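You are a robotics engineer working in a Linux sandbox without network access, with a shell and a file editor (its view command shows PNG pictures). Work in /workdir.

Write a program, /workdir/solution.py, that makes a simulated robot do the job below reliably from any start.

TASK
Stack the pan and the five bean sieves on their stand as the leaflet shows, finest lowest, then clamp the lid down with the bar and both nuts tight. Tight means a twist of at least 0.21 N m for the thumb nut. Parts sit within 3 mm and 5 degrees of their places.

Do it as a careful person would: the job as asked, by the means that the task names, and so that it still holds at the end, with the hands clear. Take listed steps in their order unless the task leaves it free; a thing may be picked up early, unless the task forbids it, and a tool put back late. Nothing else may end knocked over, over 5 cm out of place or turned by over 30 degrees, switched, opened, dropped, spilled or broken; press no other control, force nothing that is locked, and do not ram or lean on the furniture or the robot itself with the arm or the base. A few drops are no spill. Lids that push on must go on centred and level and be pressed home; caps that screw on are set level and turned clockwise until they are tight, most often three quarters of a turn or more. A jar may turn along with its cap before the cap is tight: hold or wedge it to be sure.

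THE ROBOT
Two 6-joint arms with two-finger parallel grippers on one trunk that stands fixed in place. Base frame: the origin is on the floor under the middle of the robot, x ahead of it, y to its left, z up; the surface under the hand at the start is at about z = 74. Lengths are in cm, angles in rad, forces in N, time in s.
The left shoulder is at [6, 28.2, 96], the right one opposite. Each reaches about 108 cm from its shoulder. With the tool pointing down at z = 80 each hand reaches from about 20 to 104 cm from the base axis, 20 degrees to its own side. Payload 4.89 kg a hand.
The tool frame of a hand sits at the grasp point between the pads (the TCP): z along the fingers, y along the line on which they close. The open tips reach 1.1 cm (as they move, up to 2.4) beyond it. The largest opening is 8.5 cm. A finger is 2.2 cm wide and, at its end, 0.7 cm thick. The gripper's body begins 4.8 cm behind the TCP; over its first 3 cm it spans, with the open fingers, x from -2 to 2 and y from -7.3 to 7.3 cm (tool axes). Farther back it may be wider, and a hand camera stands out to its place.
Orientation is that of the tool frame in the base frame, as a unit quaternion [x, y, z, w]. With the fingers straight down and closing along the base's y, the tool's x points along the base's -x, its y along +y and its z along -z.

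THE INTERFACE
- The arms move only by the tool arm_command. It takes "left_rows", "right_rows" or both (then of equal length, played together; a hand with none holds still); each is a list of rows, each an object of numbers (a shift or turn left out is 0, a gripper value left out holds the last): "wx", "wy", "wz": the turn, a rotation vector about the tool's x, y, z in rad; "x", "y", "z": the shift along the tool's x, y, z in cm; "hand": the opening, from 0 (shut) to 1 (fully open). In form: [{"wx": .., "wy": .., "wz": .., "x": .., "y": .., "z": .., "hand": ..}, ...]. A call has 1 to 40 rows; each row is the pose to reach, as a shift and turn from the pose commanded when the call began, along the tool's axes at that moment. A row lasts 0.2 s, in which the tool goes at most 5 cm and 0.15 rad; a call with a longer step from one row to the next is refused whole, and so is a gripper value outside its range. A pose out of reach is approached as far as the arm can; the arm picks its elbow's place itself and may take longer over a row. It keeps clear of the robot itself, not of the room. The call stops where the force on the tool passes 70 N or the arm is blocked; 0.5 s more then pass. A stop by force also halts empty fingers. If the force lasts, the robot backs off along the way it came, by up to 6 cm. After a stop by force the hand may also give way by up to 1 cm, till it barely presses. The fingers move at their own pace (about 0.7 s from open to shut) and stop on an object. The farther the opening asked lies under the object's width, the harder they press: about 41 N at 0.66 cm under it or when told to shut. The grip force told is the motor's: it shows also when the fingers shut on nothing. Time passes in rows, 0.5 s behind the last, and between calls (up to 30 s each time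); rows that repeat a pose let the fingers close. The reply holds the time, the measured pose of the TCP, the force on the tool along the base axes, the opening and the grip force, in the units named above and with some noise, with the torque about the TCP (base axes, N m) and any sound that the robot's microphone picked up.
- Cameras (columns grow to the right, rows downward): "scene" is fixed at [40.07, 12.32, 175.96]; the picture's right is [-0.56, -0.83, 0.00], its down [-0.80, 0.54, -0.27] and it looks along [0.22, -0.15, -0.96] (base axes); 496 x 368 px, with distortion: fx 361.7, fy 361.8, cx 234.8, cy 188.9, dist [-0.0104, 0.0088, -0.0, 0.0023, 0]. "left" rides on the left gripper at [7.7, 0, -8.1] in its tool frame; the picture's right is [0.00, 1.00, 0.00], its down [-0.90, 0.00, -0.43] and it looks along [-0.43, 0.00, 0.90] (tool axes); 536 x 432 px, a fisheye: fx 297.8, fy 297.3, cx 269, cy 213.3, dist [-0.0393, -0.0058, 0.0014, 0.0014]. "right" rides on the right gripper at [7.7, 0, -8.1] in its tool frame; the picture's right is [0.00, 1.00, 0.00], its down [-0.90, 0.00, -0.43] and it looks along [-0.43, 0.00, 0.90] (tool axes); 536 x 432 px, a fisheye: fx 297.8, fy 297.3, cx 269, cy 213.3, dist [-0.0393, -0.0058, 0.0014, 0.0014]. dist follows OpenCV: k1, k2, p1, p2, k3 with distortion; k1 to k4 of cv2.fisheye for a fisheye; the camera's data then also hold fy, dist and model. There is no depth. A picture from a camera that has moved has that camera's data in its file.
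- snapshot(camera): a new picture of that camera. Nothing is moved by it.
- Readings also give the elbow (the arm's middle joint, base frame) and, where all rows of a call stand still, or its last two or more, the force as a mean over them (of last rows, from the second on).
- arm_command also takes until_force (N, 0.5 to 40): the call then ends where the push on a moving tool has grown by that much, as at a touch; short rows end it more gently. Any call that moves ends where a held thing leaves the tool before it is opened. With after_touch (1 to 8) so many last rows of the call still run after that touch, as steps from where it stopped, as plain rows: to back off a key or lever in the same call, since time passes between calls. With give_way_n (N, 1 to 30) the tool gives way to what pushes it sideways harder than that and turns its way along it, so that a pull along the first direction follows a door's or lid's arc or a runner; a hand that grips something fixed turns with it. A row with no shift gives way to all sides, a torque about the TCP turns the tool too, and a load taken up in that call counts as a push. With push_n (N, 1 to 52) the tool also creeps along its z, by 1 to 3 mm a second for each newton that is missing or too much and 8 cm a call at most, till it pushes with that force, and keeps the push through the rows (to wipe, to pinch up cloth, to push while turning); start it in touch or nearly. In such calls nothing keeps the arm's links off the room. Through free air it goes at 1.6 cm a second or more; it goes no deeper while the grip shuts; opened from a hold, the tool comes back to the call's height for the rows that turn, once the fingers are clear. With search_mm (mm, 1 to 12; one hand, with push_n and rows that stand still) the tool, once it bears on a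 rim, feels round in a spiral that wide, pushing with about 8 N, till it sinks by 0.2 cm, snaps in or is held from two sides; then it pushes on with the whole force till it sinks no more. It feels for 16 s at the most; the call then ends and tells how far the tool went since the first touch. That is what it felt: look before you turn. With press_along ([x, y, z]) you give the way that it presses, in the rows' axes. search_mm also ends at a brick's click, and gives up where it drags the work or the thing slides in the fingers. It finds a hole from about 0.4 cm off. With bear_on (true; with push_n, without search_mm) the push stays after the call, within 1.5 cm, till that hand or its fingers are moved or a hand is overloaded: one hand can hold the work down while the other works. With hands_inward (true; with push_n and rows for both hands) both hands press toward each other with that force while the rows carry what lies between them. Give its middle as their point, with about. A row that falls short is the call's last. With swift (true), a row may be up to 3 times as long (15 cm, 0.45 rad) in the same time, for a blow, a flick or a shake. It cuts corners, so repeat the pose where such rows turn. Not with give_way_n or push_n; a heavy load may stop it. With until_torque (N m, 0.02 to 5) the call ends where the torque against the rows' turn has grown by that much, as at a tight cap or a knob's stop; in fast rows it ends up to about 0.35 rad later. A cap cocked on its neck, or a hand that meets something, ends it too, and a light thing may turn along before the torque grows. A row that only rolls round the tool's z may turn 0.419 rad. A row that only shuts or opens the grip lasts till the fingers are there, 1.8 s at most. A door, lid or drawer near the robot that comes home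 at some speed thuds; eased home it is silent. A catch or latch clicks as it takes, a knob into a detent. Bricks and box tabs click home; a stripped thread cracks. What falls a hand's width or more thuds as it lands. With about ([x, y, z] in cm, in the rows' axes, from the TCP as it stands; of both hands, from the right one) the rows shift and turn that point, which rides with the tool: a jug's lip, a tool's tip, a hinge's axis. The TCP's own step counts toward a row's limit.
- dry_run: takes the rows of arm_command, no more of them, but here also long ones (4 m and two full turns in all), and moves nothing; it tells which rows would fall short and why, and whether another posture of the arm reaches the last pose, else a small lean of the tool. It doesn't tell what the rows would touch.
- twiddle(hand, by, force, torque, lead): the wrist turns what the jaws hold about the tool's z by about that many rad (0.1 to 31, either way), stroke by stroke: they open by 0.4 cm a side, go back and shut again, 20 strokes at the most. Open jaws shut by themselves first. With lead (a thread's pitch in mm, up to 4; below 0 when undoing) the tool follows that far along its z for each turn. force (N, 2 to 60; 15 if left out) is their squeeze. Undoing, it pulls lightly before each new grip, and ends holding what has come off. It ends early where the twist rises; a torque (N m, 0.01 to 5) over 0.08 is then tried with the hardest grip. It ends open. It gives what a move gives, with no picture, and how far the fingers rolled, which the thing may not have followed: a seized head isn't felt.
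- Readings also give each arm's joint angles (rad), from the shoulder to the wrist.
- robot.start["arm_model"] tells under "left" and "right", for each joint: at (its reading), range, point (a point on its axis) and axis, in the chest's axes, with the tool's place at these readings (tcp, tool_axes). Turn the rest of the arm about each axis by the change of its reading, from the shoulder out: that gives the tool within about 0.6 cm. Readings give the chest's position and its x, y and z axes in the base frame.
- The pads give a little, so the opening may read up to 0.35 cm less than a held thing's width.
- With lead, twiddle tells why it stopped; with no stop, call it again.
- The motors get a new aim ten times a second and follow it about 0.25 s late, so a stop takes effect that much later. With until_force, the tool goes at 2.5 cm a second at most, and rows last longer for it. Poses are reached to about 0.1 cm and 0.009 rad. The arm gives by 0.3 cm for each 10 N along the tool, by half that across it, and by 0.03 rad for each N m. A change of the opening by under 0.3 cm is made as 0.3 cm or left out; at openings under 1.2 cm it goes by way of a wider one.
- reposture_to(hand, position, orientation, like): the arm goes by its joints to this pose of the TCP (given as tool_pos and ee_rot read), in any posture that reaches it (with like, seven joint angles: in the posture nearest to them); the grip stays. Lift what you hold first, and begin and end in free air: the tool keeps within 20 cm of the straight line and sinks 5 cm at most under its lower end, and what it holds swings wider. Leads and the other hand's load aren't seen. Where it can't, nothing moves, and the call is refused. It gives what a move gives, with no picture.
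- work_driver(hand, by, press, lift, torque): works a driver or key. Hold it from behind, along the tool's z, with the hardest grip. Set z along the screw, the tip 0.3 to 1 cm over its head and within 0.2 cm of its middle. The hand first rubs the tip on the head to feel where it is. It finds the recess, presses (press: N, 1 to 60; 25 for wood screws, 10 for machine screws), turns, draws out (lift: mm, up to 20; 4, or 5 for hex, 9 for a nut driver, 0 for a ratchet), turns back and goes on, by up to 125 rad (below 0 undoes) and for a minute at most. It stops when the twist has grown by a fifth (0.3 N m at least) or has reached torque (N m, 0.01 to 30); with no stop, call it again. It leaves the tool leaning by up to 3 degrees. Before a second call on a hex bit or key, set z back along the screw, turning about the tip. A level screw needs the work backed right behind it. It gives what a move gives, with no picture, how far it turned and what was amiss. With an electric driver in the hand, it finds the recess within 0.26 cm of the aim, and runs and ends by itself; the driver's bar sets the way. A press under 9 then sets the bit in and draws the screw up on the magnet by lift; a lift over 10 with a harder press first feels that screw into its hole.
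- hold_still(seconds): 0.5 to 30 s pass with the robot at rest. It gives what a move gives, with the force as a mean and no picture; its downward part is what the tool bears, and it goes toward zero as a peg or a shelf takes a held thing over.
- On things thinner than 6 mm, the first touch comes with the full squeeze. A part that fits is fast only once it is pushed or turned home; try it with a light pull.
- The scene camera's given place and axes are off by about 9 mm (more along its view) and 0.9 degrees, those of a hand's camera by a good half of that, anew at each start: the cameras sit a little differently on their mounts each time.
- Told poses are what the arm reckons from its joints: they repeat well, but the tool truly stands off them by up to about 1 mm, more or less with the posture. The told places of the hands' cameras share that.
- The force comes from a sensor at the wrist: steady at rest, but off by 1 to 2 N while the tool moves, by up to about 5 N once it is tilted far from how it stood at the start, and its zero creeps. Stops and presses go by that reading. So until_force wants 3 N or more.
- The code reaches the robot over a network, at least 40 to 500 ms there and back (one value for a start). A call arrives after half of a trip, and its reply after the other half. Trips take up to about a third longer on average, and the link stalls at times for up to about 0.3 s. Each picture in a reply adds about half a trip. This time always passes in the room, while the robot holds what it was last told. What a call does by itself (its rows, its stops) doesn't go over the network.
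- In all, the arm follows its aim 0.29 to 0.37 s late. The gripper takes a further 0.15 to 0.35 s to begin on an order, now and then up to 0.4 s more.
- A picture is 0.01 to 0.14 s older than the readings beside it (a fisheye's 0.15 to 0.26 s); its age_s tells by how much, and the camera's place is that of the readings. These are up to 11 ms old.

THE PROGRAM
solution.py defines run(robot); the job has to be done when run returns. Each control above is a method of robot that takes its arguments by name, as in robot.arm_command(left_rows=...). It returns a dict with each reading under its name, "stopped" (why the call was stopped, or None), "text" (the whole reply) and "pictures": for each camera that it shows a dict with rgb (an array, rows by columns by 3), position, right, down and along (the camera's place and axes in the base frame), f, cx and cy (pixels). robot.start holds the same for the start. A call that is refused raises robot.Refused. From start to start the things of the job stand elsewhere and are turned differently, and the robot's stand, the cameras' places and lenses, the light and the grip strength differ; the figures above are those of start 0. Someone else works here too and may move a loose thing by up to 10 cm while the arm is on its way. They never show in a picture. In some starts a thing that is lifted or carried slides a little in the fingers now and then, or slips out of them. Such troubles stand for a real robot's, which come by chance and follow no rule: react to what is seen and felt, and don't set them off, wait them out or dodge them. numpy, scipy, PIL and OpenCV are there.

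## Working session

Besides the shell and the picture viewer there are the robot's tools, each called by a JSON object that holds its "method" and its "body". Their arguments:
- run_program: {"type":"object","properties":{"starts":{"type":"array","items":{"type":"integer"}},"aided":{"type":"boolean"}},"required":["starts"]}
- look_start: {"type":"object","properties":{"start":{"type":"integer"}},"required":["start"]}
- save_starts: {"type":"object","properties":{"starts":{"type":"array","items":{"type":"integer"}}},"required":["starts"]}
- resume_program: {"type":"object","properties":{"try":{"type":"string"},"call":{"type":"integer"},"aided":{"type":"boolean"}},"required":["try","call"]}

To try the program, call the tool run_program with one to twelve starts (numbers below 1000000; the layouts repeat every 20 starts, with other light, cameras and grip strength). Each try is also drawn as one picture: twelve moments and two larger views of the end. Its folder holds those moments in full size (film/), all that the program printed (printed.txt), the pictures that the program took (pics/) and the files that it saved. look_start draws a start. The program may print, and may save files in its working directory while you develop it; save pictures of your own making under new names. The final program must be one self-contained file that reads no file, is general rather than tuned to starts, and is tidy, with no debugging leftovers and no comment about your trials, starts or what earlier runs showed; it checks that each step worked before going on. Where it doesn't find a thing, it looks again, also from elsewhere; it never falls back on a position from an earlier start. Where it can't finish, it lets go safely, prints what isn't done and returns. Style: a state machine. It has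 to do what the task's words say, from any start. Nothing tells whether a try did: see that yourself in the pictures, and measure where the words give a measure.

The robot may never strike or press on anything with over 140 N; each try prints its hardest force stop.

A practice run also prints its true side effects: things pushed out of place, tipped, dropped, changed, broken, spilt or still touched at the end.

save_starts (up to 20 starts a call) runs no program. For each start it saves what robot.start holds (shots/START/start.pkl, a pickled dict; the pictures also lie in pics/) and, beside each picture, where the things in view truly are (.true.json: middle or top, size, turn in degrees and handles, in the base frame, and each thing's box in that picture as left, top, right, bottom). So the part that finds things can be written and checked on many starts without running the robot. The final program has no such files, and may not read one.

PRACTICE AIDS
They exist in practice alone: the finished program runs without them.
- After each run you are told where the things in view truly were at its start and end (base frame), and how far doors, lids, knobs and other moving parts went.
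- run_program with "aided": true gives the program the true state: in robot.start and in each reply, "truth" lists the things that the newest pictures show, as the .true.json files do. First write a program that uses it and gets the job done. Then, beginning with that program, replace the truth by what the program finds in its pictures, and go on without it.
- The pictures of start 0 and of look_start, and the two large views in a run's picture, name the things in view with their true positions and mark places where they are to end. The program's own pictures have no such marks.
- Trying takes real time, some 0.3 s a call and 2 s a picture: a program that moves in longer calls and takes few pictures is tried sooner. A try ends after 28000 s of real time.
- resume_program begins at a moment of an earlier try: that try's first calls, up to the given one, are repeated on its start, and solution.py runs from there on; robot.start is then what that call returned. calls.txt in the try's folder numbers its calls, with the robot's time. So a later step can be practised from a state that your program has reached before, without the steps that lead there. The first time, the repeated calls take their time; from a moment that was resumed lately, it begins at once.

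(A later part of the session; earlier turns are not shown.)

{"method": "run_program", "body": {"starts": [80,81,82,83,84,85,86,87,88,89,90,91]}}

```text
start 80: the program ran to its end; ended at 763 s after 315 calls; force stops 0; side effects: none; picture: runs/039_start80/film.png
truly, at the start (base frame, cm): sieve stand middle [69.0, -9.0, 85.1], turned -94.0 degrees; silver catch pan middle [68.4, -28.6, 75.8], turned -66.0 degrees; blue sieve middle [71.1, 17.8, 75.8], turned -76.0 degrees; green sieve middle [67.2, -45.9, 75.8], turned 7.0 degrees; yellow sieve middle [85.7, 20.8, 75.8], turned 83.0 degrees; orange sieve middle [83.5, 1.5, 75.8], turned -90.0 degrees; red sieve middle [55.0, 14.6, 75.8], turned 119.0 degrees; sieve lid middle [83.5, -14.5, 75.7], turned 90.0 degrees; black clamp bar middle [57.6, -13.5, 74.6], turned -89.0 degrees; thumb nut middle [53.2, 0.8, 74.8], turned -151.0 degrees; thumb nut middle [41.5, -21.6, 74.8], turned 88.0 degrees; cork stopper middle [65.5, 30.0, 75.1], turned 90.0 degrees; cork stopper middle [72.3, 30.0, 75.1], turned 90.0 degrees; cork stopper middle [65.5, 36.8, 75.1], turned 90.0 degrees; cork stopper middle [72.3, 36.8, 75.1], turned 90.0 degrees; cork stopper middle [79.1, 30.0, 75.1], turned 90.0 degrees
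truly, at the end (base frame, cm): sieve stand middle [69.0, -9.0, 85.1], turned -94.0 degrees; silver catch pan middle [69.1, -9.0, 77.8], turned -38.0 degrees; blue sieve middle [69.1, -9.0, 80.6], turned -111.0 degrees; green sieve middle [69.0, -9.0, 83.4], turned 78.0 degrees; yellow sieve middle [69.0, -9.0, 86.2], turned 48.0 degrees; orange sieve middle [69.0, -9.0, 89.0], turned -66.0 degrees; red sieve middle [69.0, -9.0, 91.8], turned 97.0 degrees; sieve lid middle [69.0, -9.0, 94.5], turned 101.0 degrees; black clamp bar middle [69.1, -9.1, 94.6], turned -94.0 degrees; thumb nut middle [69.5, -1.4, 96.0], turned 153.0 degrees; thumb nut middle [68.5, -16.6, 95.9], turned -36.0 degrees; cork stopper middle [65.5, 36.8, 75.1], turned 90.0 degrees; cork stopper middle [65.5, 30.0, 75.1], turned 90.0 degrees
Done: pan, sieves and lid are stacked, and the bar is clamped with both nuts tight.

start 81: the program ran to its end; ended at 808 s after 324 calls; force stops 0; side effects: none; picture: runs/039_start81/film.png
truly, at the start (base frame, cm): sieve stand middle [68.4, -10.4, 85.1], turned -91.0 degrees; silver catch pan middle [52.2, -31.2, 75.8], turned -18.0 degrees; blue sieve middle [60.8, 19.4, 75.8], turned -103.0 degrees; green sieve middle [70.6, -33.2, 75.8], turned -25.0 degrees; yellow sieve middle [80.0, 18.8, 75.8], turned 168.0 degrees; orange sieve middle [82.2, 1.4, 75.8], turned -91.0 degrees; red sieve middle [54.8, 5.0, 75.8], turned -88.0 degrees; sieve lid middle [82.3, -13.9, 75.7], turned 90.0 degrees; black clamp bar middle [58.0, -12.0, 74.6], turned -90.0 degrees; thumb nut middle [46.2, -13.4, 74.8], turned 32.0 degrees; thumb nut middle [86.2, -31.8, 74.8], turned 175.0 degrees; cork stopper middle [65.5, 30.0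, 75.1], turned 90.0 degrees; cork stopper middle [65.5, 36.8, 75.1], turned 90.0 degrees; cork stopper middle [72.3, 30.0, 75.1], turned 90.0 degrees; cork stopper middle [72.3, 36.8, 75.1], turned 90.0 degrees; cork stopper middle [79.1, 30.0, 75.1], turned 90.0 degrees
truly, at the end (base frame, cm): sieve stand middle [68.4, -10.4, 85.1], turned -91.0 degrees; silver catch pan middle [68.4, -10.3, 77.8], turned 11.0 degrees; blue sieve middle [68.4, -10.4, 80.6], turned -120.0 degrees; green sieve middle [68.4, -10.4, 83.4], turned 3.0 degrees; yellow sieve middle [68.3, -10.4, 86.2], turned 136.0 degrees; orange sieve middle [68.4, -10.4, 89.0], turned -60.0 degrees; red sieve middle [68.4, -10.4, 91.8], turned -105.0 degrees; sieve lid middle [68.5, -10.4, 94.5], turned 88.0 degrees; black clamp bar middle [68.5, -10.4, 94.6], turned -91.0 degrees; thumb nut middle [68.5, -2.8, 96.0], turned -1.0 degrees; thumb nut middle [68.2, -18.0, 95.9], turned 54.0 degrees; cork stopper middle [65.5, 36.8, 75.1], turned 90.0 degrees; cork stopper middle [65.5, 30.0, 75.1], turned 90.0 degrees
Done: pan, sieves and lid are stacked, and the bar is clamped with both nuts tight.

start 82: the program ran to its end; ended at 671 s after 321 calls; force stops 0; side effects: none; picture: runs/039_start82/film.png
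truly, at the start (base frame, cm): sieve stand middle [62.3, -2.7, 85.1], turned -90.0 degrees; silver catch pan middle [74.5, -22.9, 75.8], turned -91.0 degrees; blue sieve middle [63.4, 20.8, 75.8], turned -84.0 degrees; green sieve middle [79.3, -41.0, 75.8], turned -41.0 degrees; yellow sieve middle [79.7, 23.8, 75.8], turned -84.0 degrees; orange sieve middle [77.7, 10.2, 75.8], turned -95.0 degrees; red sieve middle [39.5, 10.5, 75.8], turned -35.0 degrees; sieve lid middle [77.4, -6.6, 75.7], turned 100.0 degrees; black clamp bar middle [43.3, -17.0, 74.6], turned -117.0 degrees; thumb nut middle [59.1, -22.0, 74.8], turned -109.0 degrees; thumb nut middle [52.2, -29.5, 74.8], turned -76.0 degrees; cork stopper middle [60.5, 35.0, 75.1], turned 90.0 degrees; cork stopper middle [67.3, 35.0, 75.1], turned 90.0 degrees; cork stopper middle [74.1, 35.0, 75.1], turned 90.0 degrees; cork stopper middle [60.5, 41.8, 75.1], turned 90.0 degrees; cork stopper middle [67.3, 41.8, 75.1], turned 90.0 degrees
truly, at the end (base frame, cm): sieve stand middle [62.3, -2.7, 85.1], turned -90.0 degrees; silver catch pan middle [62.3, -2.7, 77.8], turned -61.0 degrees; blue sieve middle [62.3, -2.7, 80.6], turned -114.0 degrees; green sieve middle [62.3, -2.7, 83.4], turned 4.0 degrees; yellow sieve middle [62.2, -2.7, 86.2], turned -114.0 degrees; orange sieve middle [62.3, -2.6, 89.0], turned -140.0 degrees; red sieve middle [62.3, -2.6, 91.8], turned -35.0 degrees; sieve lid middle [62.3, -2.7, 94.5], turned 100.0 degrees; black clamp bar middle [62.2, -2.7, 94.6], turned -90.0 degrees; thumb nut middle [62.3, 4.9, 96.0], turned -130.0 degrees; thumb nut middle [62.2, -10.3, 96.0], turned -177.0 degrees; cork stopper middle [60.5, 41.8, 75.1], turned 90.0 degrees; cork stopper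 middle [60.5, 35.0, 75.1], turned 90.0 degrees; cork stopper middle [67.3, 41.8, 75.1], turned 90.0 degrees; cork stopper middle [67.3, 35.0, 75.1], turned 90.0 degrees
Done: pan, sieves and lid are stacked, and the bar is clamped with both nuts tight.

start 83: the program ran to its end; ended at 761 s after 347 calls; force stops 0; side effects: none; picture: runs/039_start83/film.png
truly, at the start (base frame, cm): sieve stand middle [64.8, -6.4, 85.1], turned -88.0 degrees; silver catch pan middle [77.5, -23.5, 75.8], turned 90.0 degrees; blue sieve middle [63.2, 24.9, 75.8], turned -155.0 degrees; green sieve middle [60.3, -39.4, 75.8], turned -105.0 degrees; yellow sieve middle [77.5, 20.0, 75.8], turned -90.0 degrees; orange sieve middle [78.5, 6.5, 75.8], turned -90.0 degrees; red sieve middle [58.7, 10.9, 75.8], turned -89.0 degrees; sieve lid middle [78.5, -9.5, 75.7], turned 90.0 degrees; black clamp bar middle [47.8, -5.6, 74.6], turned -53.0 degrees; thumb nut middle [59.6, -21.5, 74.8], turned -17.0 degrees; thumb nut middle [64.7, -28.6, 74.8], turned -173.0 degrees; cork stopper middle [67.3, 35.0, 75.1], turned 90.0 degrees; cork stopper middle [67.3, 41.8, 75.1], turned 90.0 degrees; cork stopper middle [60.5, 35.0, 75.1], turned 90.0 degrees; cork stopper middle [74.1, 35.0, 75.1], turned 90.0 degrees; cork stopper middle [60.5, 41.8, 75.1], turned 90.0 degrees
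truly, at the end (base frame, cm): sieve stand middle [64.7, -6.4, 85.1], turned -88.0 degrees; silver catch pan middle [64.8, -6.4, 77.8], turned 106.0 degrees; blue sieve middle [64.7, -6.4, 80.6], turned 178.0 degrees; green sieve middle [64.8, -6.4, 83.4], turned -24.0 degrees; yellow sieve middle [64.8, -6.4, 86.2], turned -118.0 degrees; orange sieve middle [64.8, -6.4, 89.0], turned -73.0 degrees; red sieve middle [64.7, -6.4, 91.8], turned -103.0 degrees; sieve lid middle [64.8, -6.4, 94.5], turned 92.0 degrees; black clamp bar middle [64.7, -6.4, 94.6], turned -88.0 degrees; thumb nut middle [64.5, 1.2, 96.0], turned -42.0 degrees; thumb nut middle [64.9, -14.0, 95.9], turned 75.0 degrees; cork stopper middle [60.5, 41.8, 75.1], turned 90.0 degrees; cork stopper middle [60.5, 35.0, 75.1], turned 90.0 degrees; cork stopper middle [67.3, 41.8, 75.1], turned 90.0 degrees; cork stopper middle [67.3, 35.0, 75.1], turned 90.0 degrees
green: the right arm stopped: stopped in row 12 (right hand): the held thing left the tool; the commanded pose is now the measured one
Done: pan, sieves and lid are stacked, and the bar is clamped with both nuts tight.

start 84: the program ran to its end; ended at 691 s after 318 calls; force stops 0; side effects: none; picture: runs/039_start84/film.png
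truly, at the start (base frame, cm): sieve stand middle [63.4, -0.5, 85.1], turned -97.0 degrees; silver catch pan middle [70.4, -24.1, 75.8], turned 98.0 degrees; blue sieve middle [63.9, 23.8, 75.8], turned -80.0 degrees; green sieve middle [73.4, -41.4, 75.8], turned 24.0 degrees; yellow sieve middle [77.3, 24.1, 75.8], turned 177.0 degrees; orange sieve middle [78.5, 6.5, 75.8], turned -90.0 degrees; red sieve middle [38.2, 11.2, 75.8], turned -153.0 degrees; sieve lid middle [78.5, -9.5, 75.7], turned 90.0 degrees; black clamp bar middle [42.5, -10.3, 74.6], turned 90.0 degrees; thumb nut middle [53.9, -31.0, 74.8], turned 43.0 degrees; thumb nut middle [60.3, -20.6, 74.8], turned 111.0 degrees; cork stopper middle [67.3, 35.0, 75.1], turned 90.0 degrees; cork stopper middle [60.5, 35.0, 75.1], turned 90.0 degrees; cork stopper middle [74.1, 35.0, 75.1], turned 90.0 degrees; cork stopper middle [67.3, 41.8, 75.1], turned 90.0 degrees; cork stopper middle [60.5, 41.8, 75.1], turned 90.0 degrees
truly, at the end (base frame, cm): sieve stand middle [63.4, -0.5, 85.1], turned -97.0 degrees; silver catch pan middle [63.5, -0.5, 77.8], turned 150.0 degrees; blue sieve middle [63.5, -0.5, 80.6], turned -119.0 degrees; green sieve middle [63.6, -0.5, 83.4], turned 62.0 degrees; yellow sieve middle [63.5, -0.5, 86.2], turned 139.0 degrees; orange sieve middle [63.5, -0.5, 89.0], turned -141.0 degrees; red sieve middle [63.4, -0.5, 91.8], turned -162.0 degrees; sieve lid middle [63.5, -0.5, 94.5], turned 98.0 degrees; black clamp bar middle [63.5, -0.6, 94.6], turned 83.0 degrees; thumb nut middle [62.5, -8.1, 95.9], turned -84.0 degrees; thumb nut middle [64.4, 7.0, 96.0], turned 109.0 degrees; cork stopper middle [60.5, 41.8, 75.1], turned 90.0 degrees; cork stopper middle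 [60.5, 35.0, 75.1], turned 90.0 degrees; cork stopper middle [67.3, 41.8, 75.1], turned 90.0 degrees; cork stopper middle [67.3, 35.0, 75.1], turned 90.0 degrees
Done: pan, sieves and lid are stacked, and the bar is clamped with both nuts tight.

start 85: the program ran to its end; ended at 792 s after 330 calls; force stops 0; side effects: none; picture: runs/039_start85/film.png
truly, at the start (base frame, cm): sieve stand middle [69.5, -10.0, 85.1], turned -90.0 degrees; silver catch pan middle [79.4, -28.7, 75.8], turned 99.0 degrees; blue sieve middle [68.4, 18.5, 75.8], turned 90.0 degrees; green sieve middle [72.9, -46.4, 75.8], turned -156.0 degrees; yellow sieve middle [85.4, 20.7, 75.8], turned -10.0 degrees; orange sieve middle [83.5, 1.5, 75.8], turned -90.0 degrees; red sieve middle [61.0, 6.0, 75.8], turned -90.0 degrees; sieve lid middle [83.5, -14.5, 75.7], turned 90.0 degrees; black clamp bar middle [51.2, -8.6, 74.6], turned -147.0 degrees; thumb nut middle [54.9, -32.7, 74.8], turned -100.0 degrees; thumb nut middle [62.3, -27.5, 74.8], turned -24.0 degrees; cork stopper middle [65.5, 30.0, 75.1], turned 90.0 degrees; cork stopper middle [65.5, 36.8, 75.1], turned 90.0 degrees; cork stopper middle [72.3, 30.0, 75.1], turned 90.0 degrees; cork stopper middle [72.3, 36.8, 75.1], turned 90.0 degrees; cork stopper middle [79.1, 30.0, 75.1], turned 90.0 degrees
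truly, at the end (base frame, cm): sieve stand middle [69.5, -10.0, 85.1], turned -90.0 degrees; silver catch pan middle [69.5, -10.0, 77.8], turned 129.0 degrees; blue sieve middle [69.5, -10.0, 80.6], turned 74.0 degrees; green sieve middle [69.6, -9.9, 83.4], turned -82.0 degrees; yellow sieve middle [69.5, -9.9, 86.2], turned -42.0 degrees; orange sieve middle [69.5, -9.9, 89.0], turned -60.0 degrees; red sieve middle [69.5, -9.9, 91.8], turned -106.0 degrees; sieve lid middle [69.5, -10.0, 94.5], turned 90.0 degrees; black clamp bar middle [69.5, -10.0, 94.6], turned -90.0 degrees; thumb nut middle [69.5, -17.6, 95.9], turned 139.0 degrees; thumb nut middle [69.5, -2.4, 96.0], turned -50.0 degrees; cork stopper middle [65.5, 36.8, 75.1], turned 90.0 degrees; cork stopper middle [65.5, 30.0, 75.1], turned 90.0 degrees
Done: pan, sieves and lid are stacked, and the bar is clamped with both nuts tight.

start 86: the program ran to its end; ended at 767 s after 342 calls; force stops 0; side effects: none; picture: runs/039_start86/film.png
truly, at the start (base frame, cm): sieve stand middle [69.5, -5.0, 85.1], turned -90.0 degrees; silver catch pan middle [83.1, -23.3, 75.8], turned 93.0 degrees; blue sieve middle [64.6, 25.0, 75.8], turned -90.0 degrees; green sieve middle [69.8, -31.2, 75.8], turned -172.0 degrees; yellow sieve middle [79.3, 23.1, 75.8], turned 174.0 degrees; orange sieve middle [83.1, 7.5, 75.8], turned -90.0 degrees; red sieve middle [63.9, 11.8, 75.8], turned -95.0 degrees; sieve lid middle [83.5, -9.5, 75.7], turned 90.0 degrees; black clamp bar middle [49.0, -2.9, 74.6], turned -13.0 degrees; thumb nut middle [59.6, -31.1, 74.8], turned 92.0 degrees; thumb nut middle [59.5, -38.9, 74.8], turned -150.0 degrees; cork stopper middle [72.3, 35.0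, 75.1], turned 90.0 degrees; cork stopper middle [65.5, 35.0, 75.1], turned 90.0 degrees; cork stopper middle [79.1, 35.0, 75.1], turned 90.0 degrees; cork stopper middle [72.3, 41.8, 75.1], turned 90.0 degrees; cork stopper middle [65.5, 41.8, 75.1], turned 90.0 degrees
truly, at the end (base frame, cm): sieve stand middle [69.5, -5.0, 85.1], turned -90.0 degrees; silver catch pan middle [69.5, -5.0, 77.8], turned 122.0 degrees; blue sieve middle [69.4, -5.0, 80.6], turned -121.0 degrees; green sieve middle [69.4, -5.1, 83.4], turned -127.0 degrees; yellow sieve middle [69.4, -5.0, 86.2], turned 143.0 degrees; orange sieve middle [69.3, -5.0, 89.0], turned -76.0 degrees; red sieve middle [69.3, -5.1, 91.8], turned -112.0 degrees; sieve lid middle [69.4, -5.1, 94.5], turned 91.0 degrees; black clamp bar middle [69.5, -5.1, 94.6], turned 90.0 degrees; thumb nut middle [69.5, 2.6, 96.0], turned 94.0 degrees; thumb nut middle [69.5, -12.6, 96.0], turned 137.0 degrees; cork stopper middle [65.5, 41.8, 75.1], turned 90.0 degrees; cork stopper middle [65.5, 35.0, 75.1], turned 90.0 degrees
green: the fingers did not close on it
Done: pan, sieves and lid are stacked, and the bar is clamped with both nuts tight.

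start 87: the program ran to its end; ended at 693 s after 327 calls; force stops 0; side effects: none; picture: runs/039_start87/film.png
truly, at the start (base frame, cm): sieve stand middle [58.1, -21.4, 85.1], turned -88.0 degrees; silver catch pan middle [69.2, -46.2, 75.8], turned 55.0 degrees; blue sieve middle [58.8, 3.6, 75.8], turned -99.0 degrees; green sieve middle [49.1, -56.5, 75.8], turned 90.0 degrees; yellow sieve middle [73.8, 9.1, 75.8], turned -97.0 degrees; orange sieve middle [72.3, -6.8, 75.8], turned -93.0 degrees; red sieve middle [34.2, -4.6, 75.8], turned -17.0 degrees; sieve lid middle [72.5, -22.4, 75.7], turned 84.0 degrees; black clamp bar middle [48.0, -22.0, 74.6], turned -90.0 degrees; thumb nut middle [47.6, -6.6, 74.8], turned 113.0 degrees; thumb nut middle [45.5, -36.6, 74.8], turned 74.0 degrees; cork stopper middle [62.3, 20.0, 75.1], turned 90.0 degrees; cork stopper middle [69.1, 20.0, 75.1], turned 90.0 degrees; cork stopper middle [55.5, 20.0, 75.1], turned 90.0 degrees; cork stopper middle [62.3, 26.8, 75.1], turned 90.0 degrees; cork stopper middle [69.1, 26.8, 75.1], turned 90.0 degrees
truly, at the end (base frame, cm): sieve stand middle [58.1, -21.4, 85.1], turned -88.0 degrees; silver catch pan middle [58.1, -21.4, 77.8], turned 131.0 degrees; blue sieve middle [58.1, -21.5, 80.6], turned -114.0 degrees; green sieve middle [58.1, -21.5, 83.4], turned 166.0 degrees; yellow sieve middle [58.1, -21.5, 86.2], turned -35.0 degrees; orange sieve middle [58.2, -21.5, 89.0], turned -61.0 degrees; red sieve middle [58.1, -21.5, 91.8], turned -44.0 degrees; sieve lid middle [58.1, -21.5, 94.5], turned 71.0 degrees; black clamp bar middle [58.1, -21.4, 94.6], turned -88.0 degrees; thumb nut middle [57.8, -13.8, 96.0], turned 35.0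 degrees; thumb nut middle [58.3, -29.0, 95.9], turned -36.0 degrees; oak display block middle [59.5, 50.2, 75.6], turned -90.0 degrees; cork stopper middle [55.5, 26.8, 75.1], turned 90.0 degrees; cork stopper middle [62.3, 26.8, 75.1], turned 90.0 degrees; clear hood middle [72.5, 52.0, 78.5], turned -90.0 degrees; cork stopper middle [55.5, 20.0, 75.1], turned 90.0 degrees
Done: pan, sieves and lid are stacked, and the bar is clamped with both nuts tight.

start 88: the program ran to its end; ended at 672 s after 319 calls; force stops 0; side effects: none; picture: runs/039_start88/film.png
truly, at the start (base frame, cm): sieve stand middle [64.8, -20.5, 85.1], turned -90.0 degrees; silver catch pan middle [76.8, -40.8, 75.8], turned 90.0 degrees; blue sieve middle [64.3, 4.3, 75.8], turned -88.0 degrees; green sieve middle [72.3, -57.4, 75.8], turned 140.0 degrees; yellow sieve middle [80.3, 10.1, 75.8], turned 164.0 degrees; orange sieve middle [78.5, -8.5, 75.8], turned -90.0 degrees; red sieve middle [44.6, -5.1, 75.8], turned 116.0 degrees; sieve lid middle [78.5, -24.5, 75.7], turned 90.0 degrees; black clamp bar middle [45.1, -27.0, 74.6], turned -22.0 degrees; thumb nut middle [46.2, -42.3, 74.8], turned -127.0 degrees; thumb nut middle [65.0, -41.2, 74.8], turned -88.0 degrees; cork stopper middle [60.5, 20.0, 75.1], turned 90.0 degrees; cork stopper middle [67.3, 20.0, 75.1], turned 90.0 degrees; cork stopper middle [60.5, 26.8, 75.1], turned 90.0 degrees; cork stopper middle [74.1, 20.0, 75.1], turned 90.0 degrees; cork stopper middle [67.3, 26.8, 75.1], turned 90.0 degrees
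truly, at the end (base frame, cm): sieve stand middle [64.8, -20.5, 85.1], turned -90.0 degrees; silver catch pan middle [64.8, -20.5, 77.8], turned 135.0 degrees; blue sieve middle [64.8, -20.5, 80.6], turned -105.0 degrees; green sieve middle [64.8, -20.5, 83.4], turned -143.0 degrees; yellow sieve middle [64.8, -20.5, 86.2], turned 133.0 degrees; orange sieve middle [64.9, -20.5, 89.0], turned -77.0 degrees; red sieve middle [64.8, -20.5, 91.8], turned 103.0 degrees; sieve lid middle [64.9, -20.5, 94.5], turned 90.0 degrees; black clamp bar middle [64.8, -20.4, 94.6], turned -90.0 degrees; thumb nut middle [64.8, -28.1, 95.9], turned 108.0 degrees; thumb nut middle [64.8, -12.9, 96.0], turned -101.0 degrees; oak display block middle [64.5, 50.2, 75.6], turned -90.0 degrees; cork stopper middle [60.5, 26.8, 75.1], turned 90.0 degrees
Done: pan, sieves and lid are stacked, and the bar is clamped with both nuts tight.

start 89: the program ran to its end; ended at 687 s after 319 calls; force stops 0; side effects: none; picture: runs/039_start89/film.png
truly, at the start (base frame, cm): sieve stand middle [69.5, -5.0, 85.1], turned -90.0 degrees; silver catch pan middle [82.3, -22.8, 75.8], turned 90.0 degrees; blue sieve middle [45.6, 12.9, 75.8], turned 57.0 degrees; green sieve middle [71.9, -37.7, 75.8], turned -179.0 degrees; yellow sieve middle [76.9, 22.0, 75.8], turned -34.0 degrees; orange sieve middle [83.5, 6.5, 75.8], turned -90.0 degrees; red sieve middle [61.7, 12.7, 75.8], turned -97.0 degrees; sieve lid middle [83.5, -9.5, 75.7], turned 90.0 degrees; black clamp bar middle [50.9, -5.5, 74.6], turned 89.0 degrees; thumb nut middle [71.0, -18.6, 74.8], turned 172.0 degrees; thumb nut middle [58.5, -7.4, 74.8], turned -22.0 degrees; cork stopper middle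 [65.5, 35.0, 75.1], turned 90.0 degrees; cork stopper middle [65.5, 41.8, 75.1], turned 90.0 degrees; cork stopper middle [72.3, 35.0, 75.1], turned 90.0 degrees; cork stopper middle [72.3, 41.8, 75.1], turned 90.0 degrees; cork stopper middle [79.1, 35.0, 75.1], turned 90.0 degrees
truly, at the end (base frame, cm): sieve stand middle [69.5, -5.0, 85.1], turned -90.0 degrees; silver catch pan middle [69.4, -5.0, 77.8], turned 104.0 degrees; blue sieve middle [69.5, -5.1, 80.6], turned 41.0 degrees; green sieve middle [69.5, -5.2, 83.4], turned -135.0 degrees; yellow sieve middle [69.4, -5.1, 86.2], turned -64.0 degrees; orange sieve middle [69.4, -5.1, 89.0], turned -59.0 degrees; red sieve middle [69.4, -5.0, 91.8], turned -111.0 degrees; sieve lid middle [69.5, -5.1, 94.5], turned 105.0 degrees; black clamp bar middle [69.5, -5.1, 94.6], turned 90.0 degrees; thumb nut middle [69.5, -12.6, 96.0], turned 55.0 degrees; thumb nut middle [69.5, 2.6, 96.0], turned -49.0 degrees; cork stopper middle [65.5, 41.8, 75.1], turned 90.0 degrees; cork stopper middle [65.5, 35.0, 75.1], turned 90.0 degrees
Done: pan, sieves and lid are stacked, and the bar is clamped with both nuts tight.

start 90: the program ran to its end; ended at 770 s after 317 calls; force stops 0; side effects: none; picture: runs/039_start90/film.png
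truly, at the start (base frame, cm): sieve stand middle [60.6, -10.6, 85.1], turned 0.0 degrees; silver catch pan middle [72.6, -40.1, 75.8], turned 91.0 degrees; blue sieve middle [64.0, 6.6, 75.8], turned -101.0 degrees; green sieve middle [55.8, -42.8, 75.8], turned -65.0 degrees; yellow sieve middle [84.2, 14.4, 75.8], turned -89.0 degrees; orange sieve middle [77.9, -0.1, 75.8], turned -91.0 degrees; red sieve middle [42.5, 7.3, 75.8], turned 55.0 degrees; sieve lid middle [77.8, -18.3, 75.7], turned 84.0 degrees; black clamp bar middle [56.5, -27.2, 74.6], turned 179.0 degrees; thumb nut middle [43.7, -5.9, 74.8], turned -26.0 degrees; thumb nut middle [43.3, -13.6, 74.8], turned -59.0 degrees; cork stopper middle [60.5, 25.0, 75.1], turned 90.0 degrees; cork stopper middle [67.3, 25.0, 75.1], turned 90.0 degrees; cork stopper middle [60.5, 31.8, 75.1], turned 90.0 degrees; cork stopper middle [67.3, 31.8, 75.1], turned 90.0 degrees; cork stopper middle [74.1, 25.0, 75.1], turned 90.0 degrees
truly, at the end (base frame, cm): sieve stand middle [60.6, -10.6, 85.1], turned 0.0 degrees; silver catch pan middle [60.6, -10.5, 77.8], turned 121.0 degrees; blue sieve middle [60.5, -10.5, 80.6], turned -114.0 degrees; green sieve middle [60.6, -10.6, 83.4], turned -36.0 degrees; yellow sieve middle [60.5, -10.6, 86.2], turned -103.0 degrees; orange sieve middle [60.5, -10.6, 89.0], turned -105.0 degrees; red sieve middle [60.5, -10.6, 91.8], turned 43.0 degrees; sieve lid middle [60.6, -10.5, 94.5], turned 99.0 degrees; black clamp bar middle [60.5, -10.7, 94.6], turned 180.0 degrees; thumb nut middle [68.2, -10.6, 96.0], turned -26.0 degrees; thumb nut middle [53.0, -10.6, 95.9], turned 174.0 degrees; cork stopper middle [60.5, 31.8, 75.1], turned 90.0 degrees; oak display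 block middle [64.5, 55.2, 75.6], turned -90.0 degrees; cork stopper middle [60.5, 25.0, 75.1], turned 90.0 degrees; cork stopper middle [67.3, 31.8, 75.1], turned 90.0 degrees
Done: pan, sieves and lid are stacked, and the bar is clamped with both nuts tight.

start 91: the program ran to its end; ended at 774 s after 333 calls; force stops 0; side effects: none; picture: runs/039_start91/film.png
truly, at the start (base frame, cm): sieve stand middle [57.2, -22.3, 85.1], turned -99.0 degrees; silver catch pan middle [72.5, -41.3, 75.8], turned 81.0 degrees; blue sieve middle [57.0, 8.9, 75.8], turned -95.0 degrees; green sieve middle [59.1, -47.4, 75.8], turned -85.0 degrees; yellow sieve middle [71.0, 5.2, 75.8], turned -97.0 degrees; orange sieve middle [73.3, -10.1, 75.8], turned -90.0 degrees; red sieve middle [48.4, -4.1, 75.8], turned -92.0 degrees; sieve lid middle [72.6, -24.0, 75.7], turned 85.0 degrees; black clamp bar middle [36.6, -25.8, 74.6], turned -39.0 degrees; thumb nut middle [37.2, -36.9, 74.8], turned -106.0 degrees; thumb nut middle [65.0, -57.5, 74.8], turned 87.0 degrees; cork stopper middle [55.5, 20.0, 75.1], turned 90.0 degrees; cork stopper middle [62.3, 20.0, 75.1], turned 90.0 degrees; cork stopper middle [69.1, 20.0, 75.1], turned 90.0 degrees; cork stopper middle [55.5, 26.8, 75.1], turned 90.0 degrees; cork stopper middle [62.3, 26.8, 75.1], turned 90.0 degrees
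truly, at the end (base frame, cm): sieve stand middle [57.2, -22.3, 85.1], turned -99.0 degrees; silver catch pan middle [57.2, -22.4, 77.8], turned 100.0 degrees; blue sieve middle [57.2, -22.4, 80.6], turned -120.0 degrees; green sieve middle [57.2, -22.3, 83.4], turned -21.0 degrees; yellow sieve middle [57.3, -22.3, 86.2], turned -76.0 degrees; orange sieve middle [57.3, -22.4, 89.0], turned -54.0 degrees; red sieve middle [57.2, -22.4, 91.8], turned -117.0 degrees; sieve lid middle [57.3, -22.4, 94.5], turned 91.0 degrees; black clamp bar middle [57.3, -22.3, 94.6], turned 81.0 degrees; thumb nut middle [58.4, -14.8, 96.0], turned -114.0 degrees; thumb nut middle [56.0, -29.8, 95.9], turned -20.0 degrees; oak display block middle [59.5, 50.2, 75.6], turned -90.0 degrees; cork stopper middle [55.5, 26.8, 75.1], turned 90.0 degrees; cork stopper middle [62.3, 26.8, 75.1], turned 90.0 degrees; clear hood middle [72.5, 52.0, 78.5], turned -90.0 degrees; cork stopper middle [55.5, 20.0, 75.1], turned 90.0 degrees
blue: the arm met something on the way down
Done: pan, sieves and lid are stacked, and the bar is clamped with both nuts tight.
```

View /workdir/runs/039_start91/film.png

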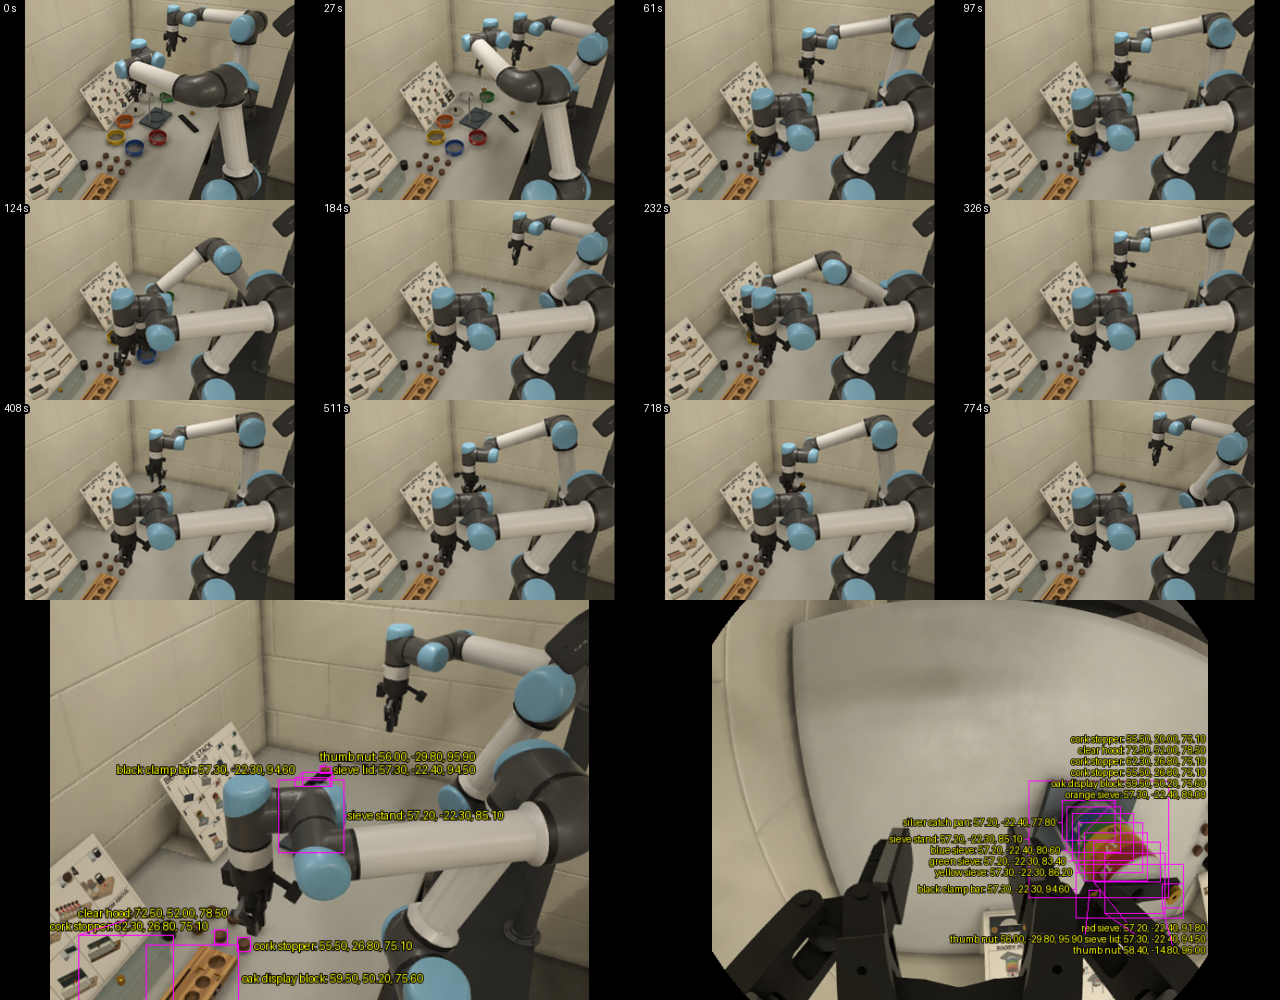

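```bash
cd /workdir && for s in 83 86 91; do echo == $s; cat runs/039_start$s/printed.txt; ls runs/039_start$s; done; sed -n 1,60p runs/039_start91/calls.txt | cut -c1-220
```

```text
== 83
green: the right arm stopped: stopped in row 12 (right hand): the held thing left the tool; the commanded pose is now the measured one
Done: pan, sieves and lid are stacked, and the bar is clamped with both nuts tight.
calls.txt
film
film.png
pics
printed.txt
solution.py
== 86
green: the fingers did not close on it
Done: pan, sieves and lid are stacked, and the bar is clamped with both nuts tight.
calls.txt
film
film.png
pics
printed.txt
solution.py
== 91
blue: the arm met something on the way down
Done: pan, sieves and lid are stacked, and the bar is clamped with both nuts tight.
calls.txt
film
film.png
pics
printed.txt
solution.py
1 2.4 s arm_command
2 3.7 s hold_still
3 4.0 s snapshot
4 5.5 s hold_still
5 5.8 s snapshot
6 8.0 s arm_command
7 9.3 s hold_still
8 9.6 s snapshot
9 11.0 s hold_still
10 11.3 s snapshot
11 15.2 s arm_command
12 20.3 s arm_command
13 21.7 s hold_still
14 22.0 s snapshot
15 25.2 s arm_command
16 26.5 s hold_still
17 26.8 s snapshot
18 30.3 s arm_command
19 31.6 s hold_still
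20 31.8 s snapshot
21 35.1 s arm_command
22 36.4 s hold_still
23 36.7 s snapshot
24 45.6 s arm_command
25 49.5 s arm_command
26 50.9 s hold_still
27 51.2 s snapshot
28 54.5 s arm_command
29 55.8 s hold_still
30 56.2 s snapshot
31 59.6 s arm_command
32 60.9 s hold_still
33 61.2 s snapshot
34 64.5 s arm_command
35 65.8 s hold_still
36 66.1 s snapshot
37 79.5 s arm_command
38 80.8 s hold_still
39 81.2 s snapshot
40 83.4 s arm_command
41 86.2 s arm_command
42 88.1 s arm_command
43 89.4 s hold_still
44 89.8 s snapshot
45 91.8 s arm_command
46 96.2 s arm_command
47 97.5 s hold_still
48 97.8 s snapshot
49 100.8 s arm_command
50 102.1 s hold_still
51 102.4 s snapshot
52 104.6 s arm_command
53 107.4 s arm_command
54 109.2 s arm_command
55 111.7 s arm_command
56 112.9 s hold_still
57 113.2 s snapshot
58 117.7 s arm_command
59 118.9 s hold_still
60 119.2 s snapshot
```

```bash
cd /workdir && sed -n 56,90p runs/039_start91/calls.txt | tr '\n' ';'; echo; ls runs/039_start91/pics | grep png | tr '\n' ' '; echo; ls runs/039_start86/pics | grep png | tr '\n' ' '; echo; grep -n "met something" -B25 -A12 solution.py | sed -n 1,90p
```

```text
56 112.9 s hold_still;57 113.2 s snapshot;58 117.7 s arm_command;59 118.9 s hold_still;60 119.2 s snapshot;61 121.4 s arm_command;62 123.2 s arm_command;63 124.5 s hold_still;64 125.8 s arm_command;65 128.3 s arm_command;66 132.2 s arm_command;67 135.4 s arm_command;68 136.7 s hold_still;69 137.0 s snapshot;70 143.5 s arm_command;71 144.8 s hold_still;72 145.1 s snapshot;73 149.4 s arm_command;74 152.0 s arm_command;75 153.7 s arm_command;76 155.0 s hold_still;77 155.2 s snapshot;78 157.4 s arm_command;79 162.2 s arm_command;80 163.4 s hold_still;81 163.7 s snapshot;82 166.6 s arm_command;83 167.8 s hold_still;84 168.1 s snapshot;85 170.3 s arm_command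;86 173.1 s arm_command;87 174.8 s arm_command;88 177.2 s arm_command;89 178.5 s hold_still;90 178.8 s snapshot;
000_left.png 000_right.png 000_scene.png 003_left.png 006_right.png 009_left.png 012_right.png 017_left.png 021_left.png 025_left.png 028_left.png 035_right.png 038_right.png 042_right.png 046_right.png 050_right.png 056_right.png 062_right.png 065_right.png 073_right.png 077_right.png 088_left.png 092_left.png 098_left.png 103_left.png 106_left.png 113_left.png 118_right.png 124_right.png 128_right.png 132_right.png 139_right.png 142_right.png 148_right.png 152_right.png 156_right.png 162_right.png 166_right.png 171_right.png 176_right.png 179_right.png 186_right.png 189_right.png 194_right.png 199_right.png 202_right.png 209_right.png 212_right.png 217_right.png 222_right.png 225_right.png 231_right.png 235_right.png 240_right.png 246_right.png 249_right.png 257_right.png 260_right.png 265_right.png 270_right.png 273_right.png 277_right.png 280_right.png 310_right.png 315_right.png 319_right.png 322_right.png 356_right.png 369_right.png 381_right.png 
000_left.png 000_right.png 000_scene.png 003_left.png 005_right.png 009_left.png 011_right.png 017_left.png 020_left.png 024_left.png 028_left.png 033_right.png 037_right.png 041_right.png 044_right.png 048_right.png 054_right.png 059_right.png 062_right.png 070_right.png 075_left.png 081_left.png 086_left.png 090_left.png 097_left.png 102_right.png 113_right.png 116_right.png 122_right.png 127_right.png 130_right.png 137_right.png 142_left.png 147_left.png 152_left.png 155_left.png 162_left.png 165_left.png 171_left.png 175_left.png 178_left.png 185_left.png 188_left.png 194_left.png 198_left.png 201_left.png 208_left.png 213_right.png 218_right.png 222_right.png 226_right.png 232_right.png 235_right.png 241_right.png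 245_right.png 248_right.png 256_right.png 260_right.png 266_right.png 270_right.png 273_right.png 278_right.png 281_right.png 309_right.png 315_right.png 319_right.png 322_right.png 356_right.png 372_right.png 389_right.png 
1410-            self.search(part)
1411-        for _ in range(5):
1412-            cost, arm, grasp, self.release, self.errand = self.choose(part)
1413-            planned = part.pose
1414-            if np.isinf(cost):
1415-                raise Trouble("no hand can get at it")
1416-            self.use(arm)
1417-            self.travel(arm.within_reach(raised(backed(grasp, 3), 6)), opening=OPENING[part.kind])
1418-            view = self.look()
1419-            if not (self.on_stack(part, planned) and self.find_on_stack(part, view) or self.find_near(part, view)):
1420-                self.search(part)
1421-                continue
1422-            part.pose = facing(part.pose, planned, part.round)
1423-            self.grasp = part.pose @ inverse(planned) @ grasp
1424-            if (apart(self.grasp, grasp) < 1.2 and np.abs(self.grasp - grasp)[:3, :3].max() < 0.15
1425-                    and self.clearance(arm, self.grasp, part, part.pose) > 0.1):
1426-                return self.take
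1427-        raise Trouble("it does not stay where it is seen")
1428-
1429-    def take(self):
1430-        """Go down and grip the part."""
1431-        arm, near = self.arm, backed(self.grasp, 3)
1432-        self.move(raised(near, 3), near, speed=2.5)
1433-        if arm.touch(self.grasp, speed=0.5):
1434-            (self.blocks[arm] if "blocked" in arm.stopped else self.bumps).append(self.grasp)
1435:            raise Trouble("the arm met something on the way down")
1436-        arm.grip(0)
1437-        if not self.gripping():
1438-            raise Trouble("the fingers did not close on it")
1439-        return self.errand
1440-
1441-    def lift(self):
1442-        """See how the part lies in the fingers, and take it up."""
1443-        arm, part = self.arm, self.part
1444-        hold = inverse(arm.pose) @ part.pose
1445-        hold[:2, 3] = (inverse(self.grasp) @ part.pose)[:2, 3]
1446-        view = self.look()
1447-        if part.kind == "nut" and self.attempts[part] and tilt_of(way_up(view, (arm.pose @ hold)[:3, 3], ())[1]) > 1:
--
1575-        return self.start_thread
1576-
1577-    def catch(self, pivot=0.0):
1578-        """Turn the gripped nut under a light push, then pull to feel whether the thread holds it."""
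1579-        arm, thread = self.arm, self.threads[self.part]
1580-        angle = min(2.6, Arm.ROLL - arm.roll)
1581-        arm.spin(angle, 0, step=0.14, pivot=pivot, push_n=6)
1582-        low = arm.position[2]
1583-        arm.send([row(frame(-lift * UP)) for lift in (0.2, 0.4, 0.55, 0.55, 0.55)])
1584-        if self.gripping() and arm.position[2] - low < 0.15:
1585-            thread.caught, thread.turned = True, angle
1586-        arm.send([row(frame(0.4 * UP))] * 2)
1587-
1588-    def wind_back(self):
1589-        """Bring the open hand round the nut, with the wrist at the start of its range; returns the pose to grip in."""
1590-        thread = self.threads[self.part]
1591-        self.use(thread.arm)
1592-        arm = self.arm
1593-        pose = thread.hand(np.pi + arm.posture(thread.hand(0))[0] + Arm.ROLL - 0.05)
1594-        if np.linalg.norm(arm.position - pose[:3, 3]) < 1:
1595-            arm.spin(0.05 - Arm.ROLL - arm.roll, OPENING["nut"])
1596-        else:
1597-            self.travel(raised(pose, 3), opening=OPENING["nut"])
1598-            arm.touch(pose, speed=0.5)
1599-        if arm.stopped:
1600:            raise Trouble("the fingers met something beside it")
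1601-        return pose
1602-
1603-    def check_nut(self):
1604-        """The fingers have to be on the nut; if it has left its rod, it is a loose part again."""
1605-        if not self.gripping():
1606-            self.placed.remove(self.part)
1607-            del self.threads[self.part]
1608-            raise Trouble("it is not on its rod")
1609-
1610-    def grip_nut(self):
1611-        """Take the nut afresh with the hardest grip; returns the twist that is read before it is gripped."""
1612-        start = self.wind_back()
```

```bash
cd /workdir && python -c "
from PIL import Image
def sheet(paths,out):
    ims=[Image.open(p).convert('RGB') for p in paths]
    w,h=ims[0].size
    S=Image.new('RGB',(w*3,h*((len(ims)+2)//3)))
    for i,m in enumerate(ims): S.paste(m,((i%3)*w,(i//3)*h))
    S.save(out)
sheet(['runs/039_start91/pics/%s.png'%n for n in ['073_right','077_right','088_left','092_left','098_left','103_left']],'v/f91.png')
sheet(['runs/039_start86/pics/%s.png'%n for n in ['097_left','102_right','113_right','116_right','122_right','127_right']],'v/f86.png')
"; sed -n 76,100p runs/039_start86/calls.txt | tr '\n' ';'
```

```text
76 132.6 s arm_command;77 134.7 s arm_command;78 135.8 s hold_still;79 135.8 s snapshot;80 140.1 s arm_command;81 143.4 s arm_command;82 144.5 s hold_still;83 144.5 s snapshot;84 146.4 s arm_command;85 148.9 s arm_command;86 150.4 s arm_command;87 151.5 s hold_still;88 153.0 s arm_command;89 155.3 s arm_command;90 157.8 s arm_command;91 158.9 s hold_still;92 159.0 s snapshot;93 164.0 s arm_command;94 165.1 s hold_still;95 165.2 s snapshot;96 169.3 s arm_command;97 171.6 s arm_command;98 173.1 s arm_command;99 174.2 s hold_still;100 174.3 s snapshot;
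```

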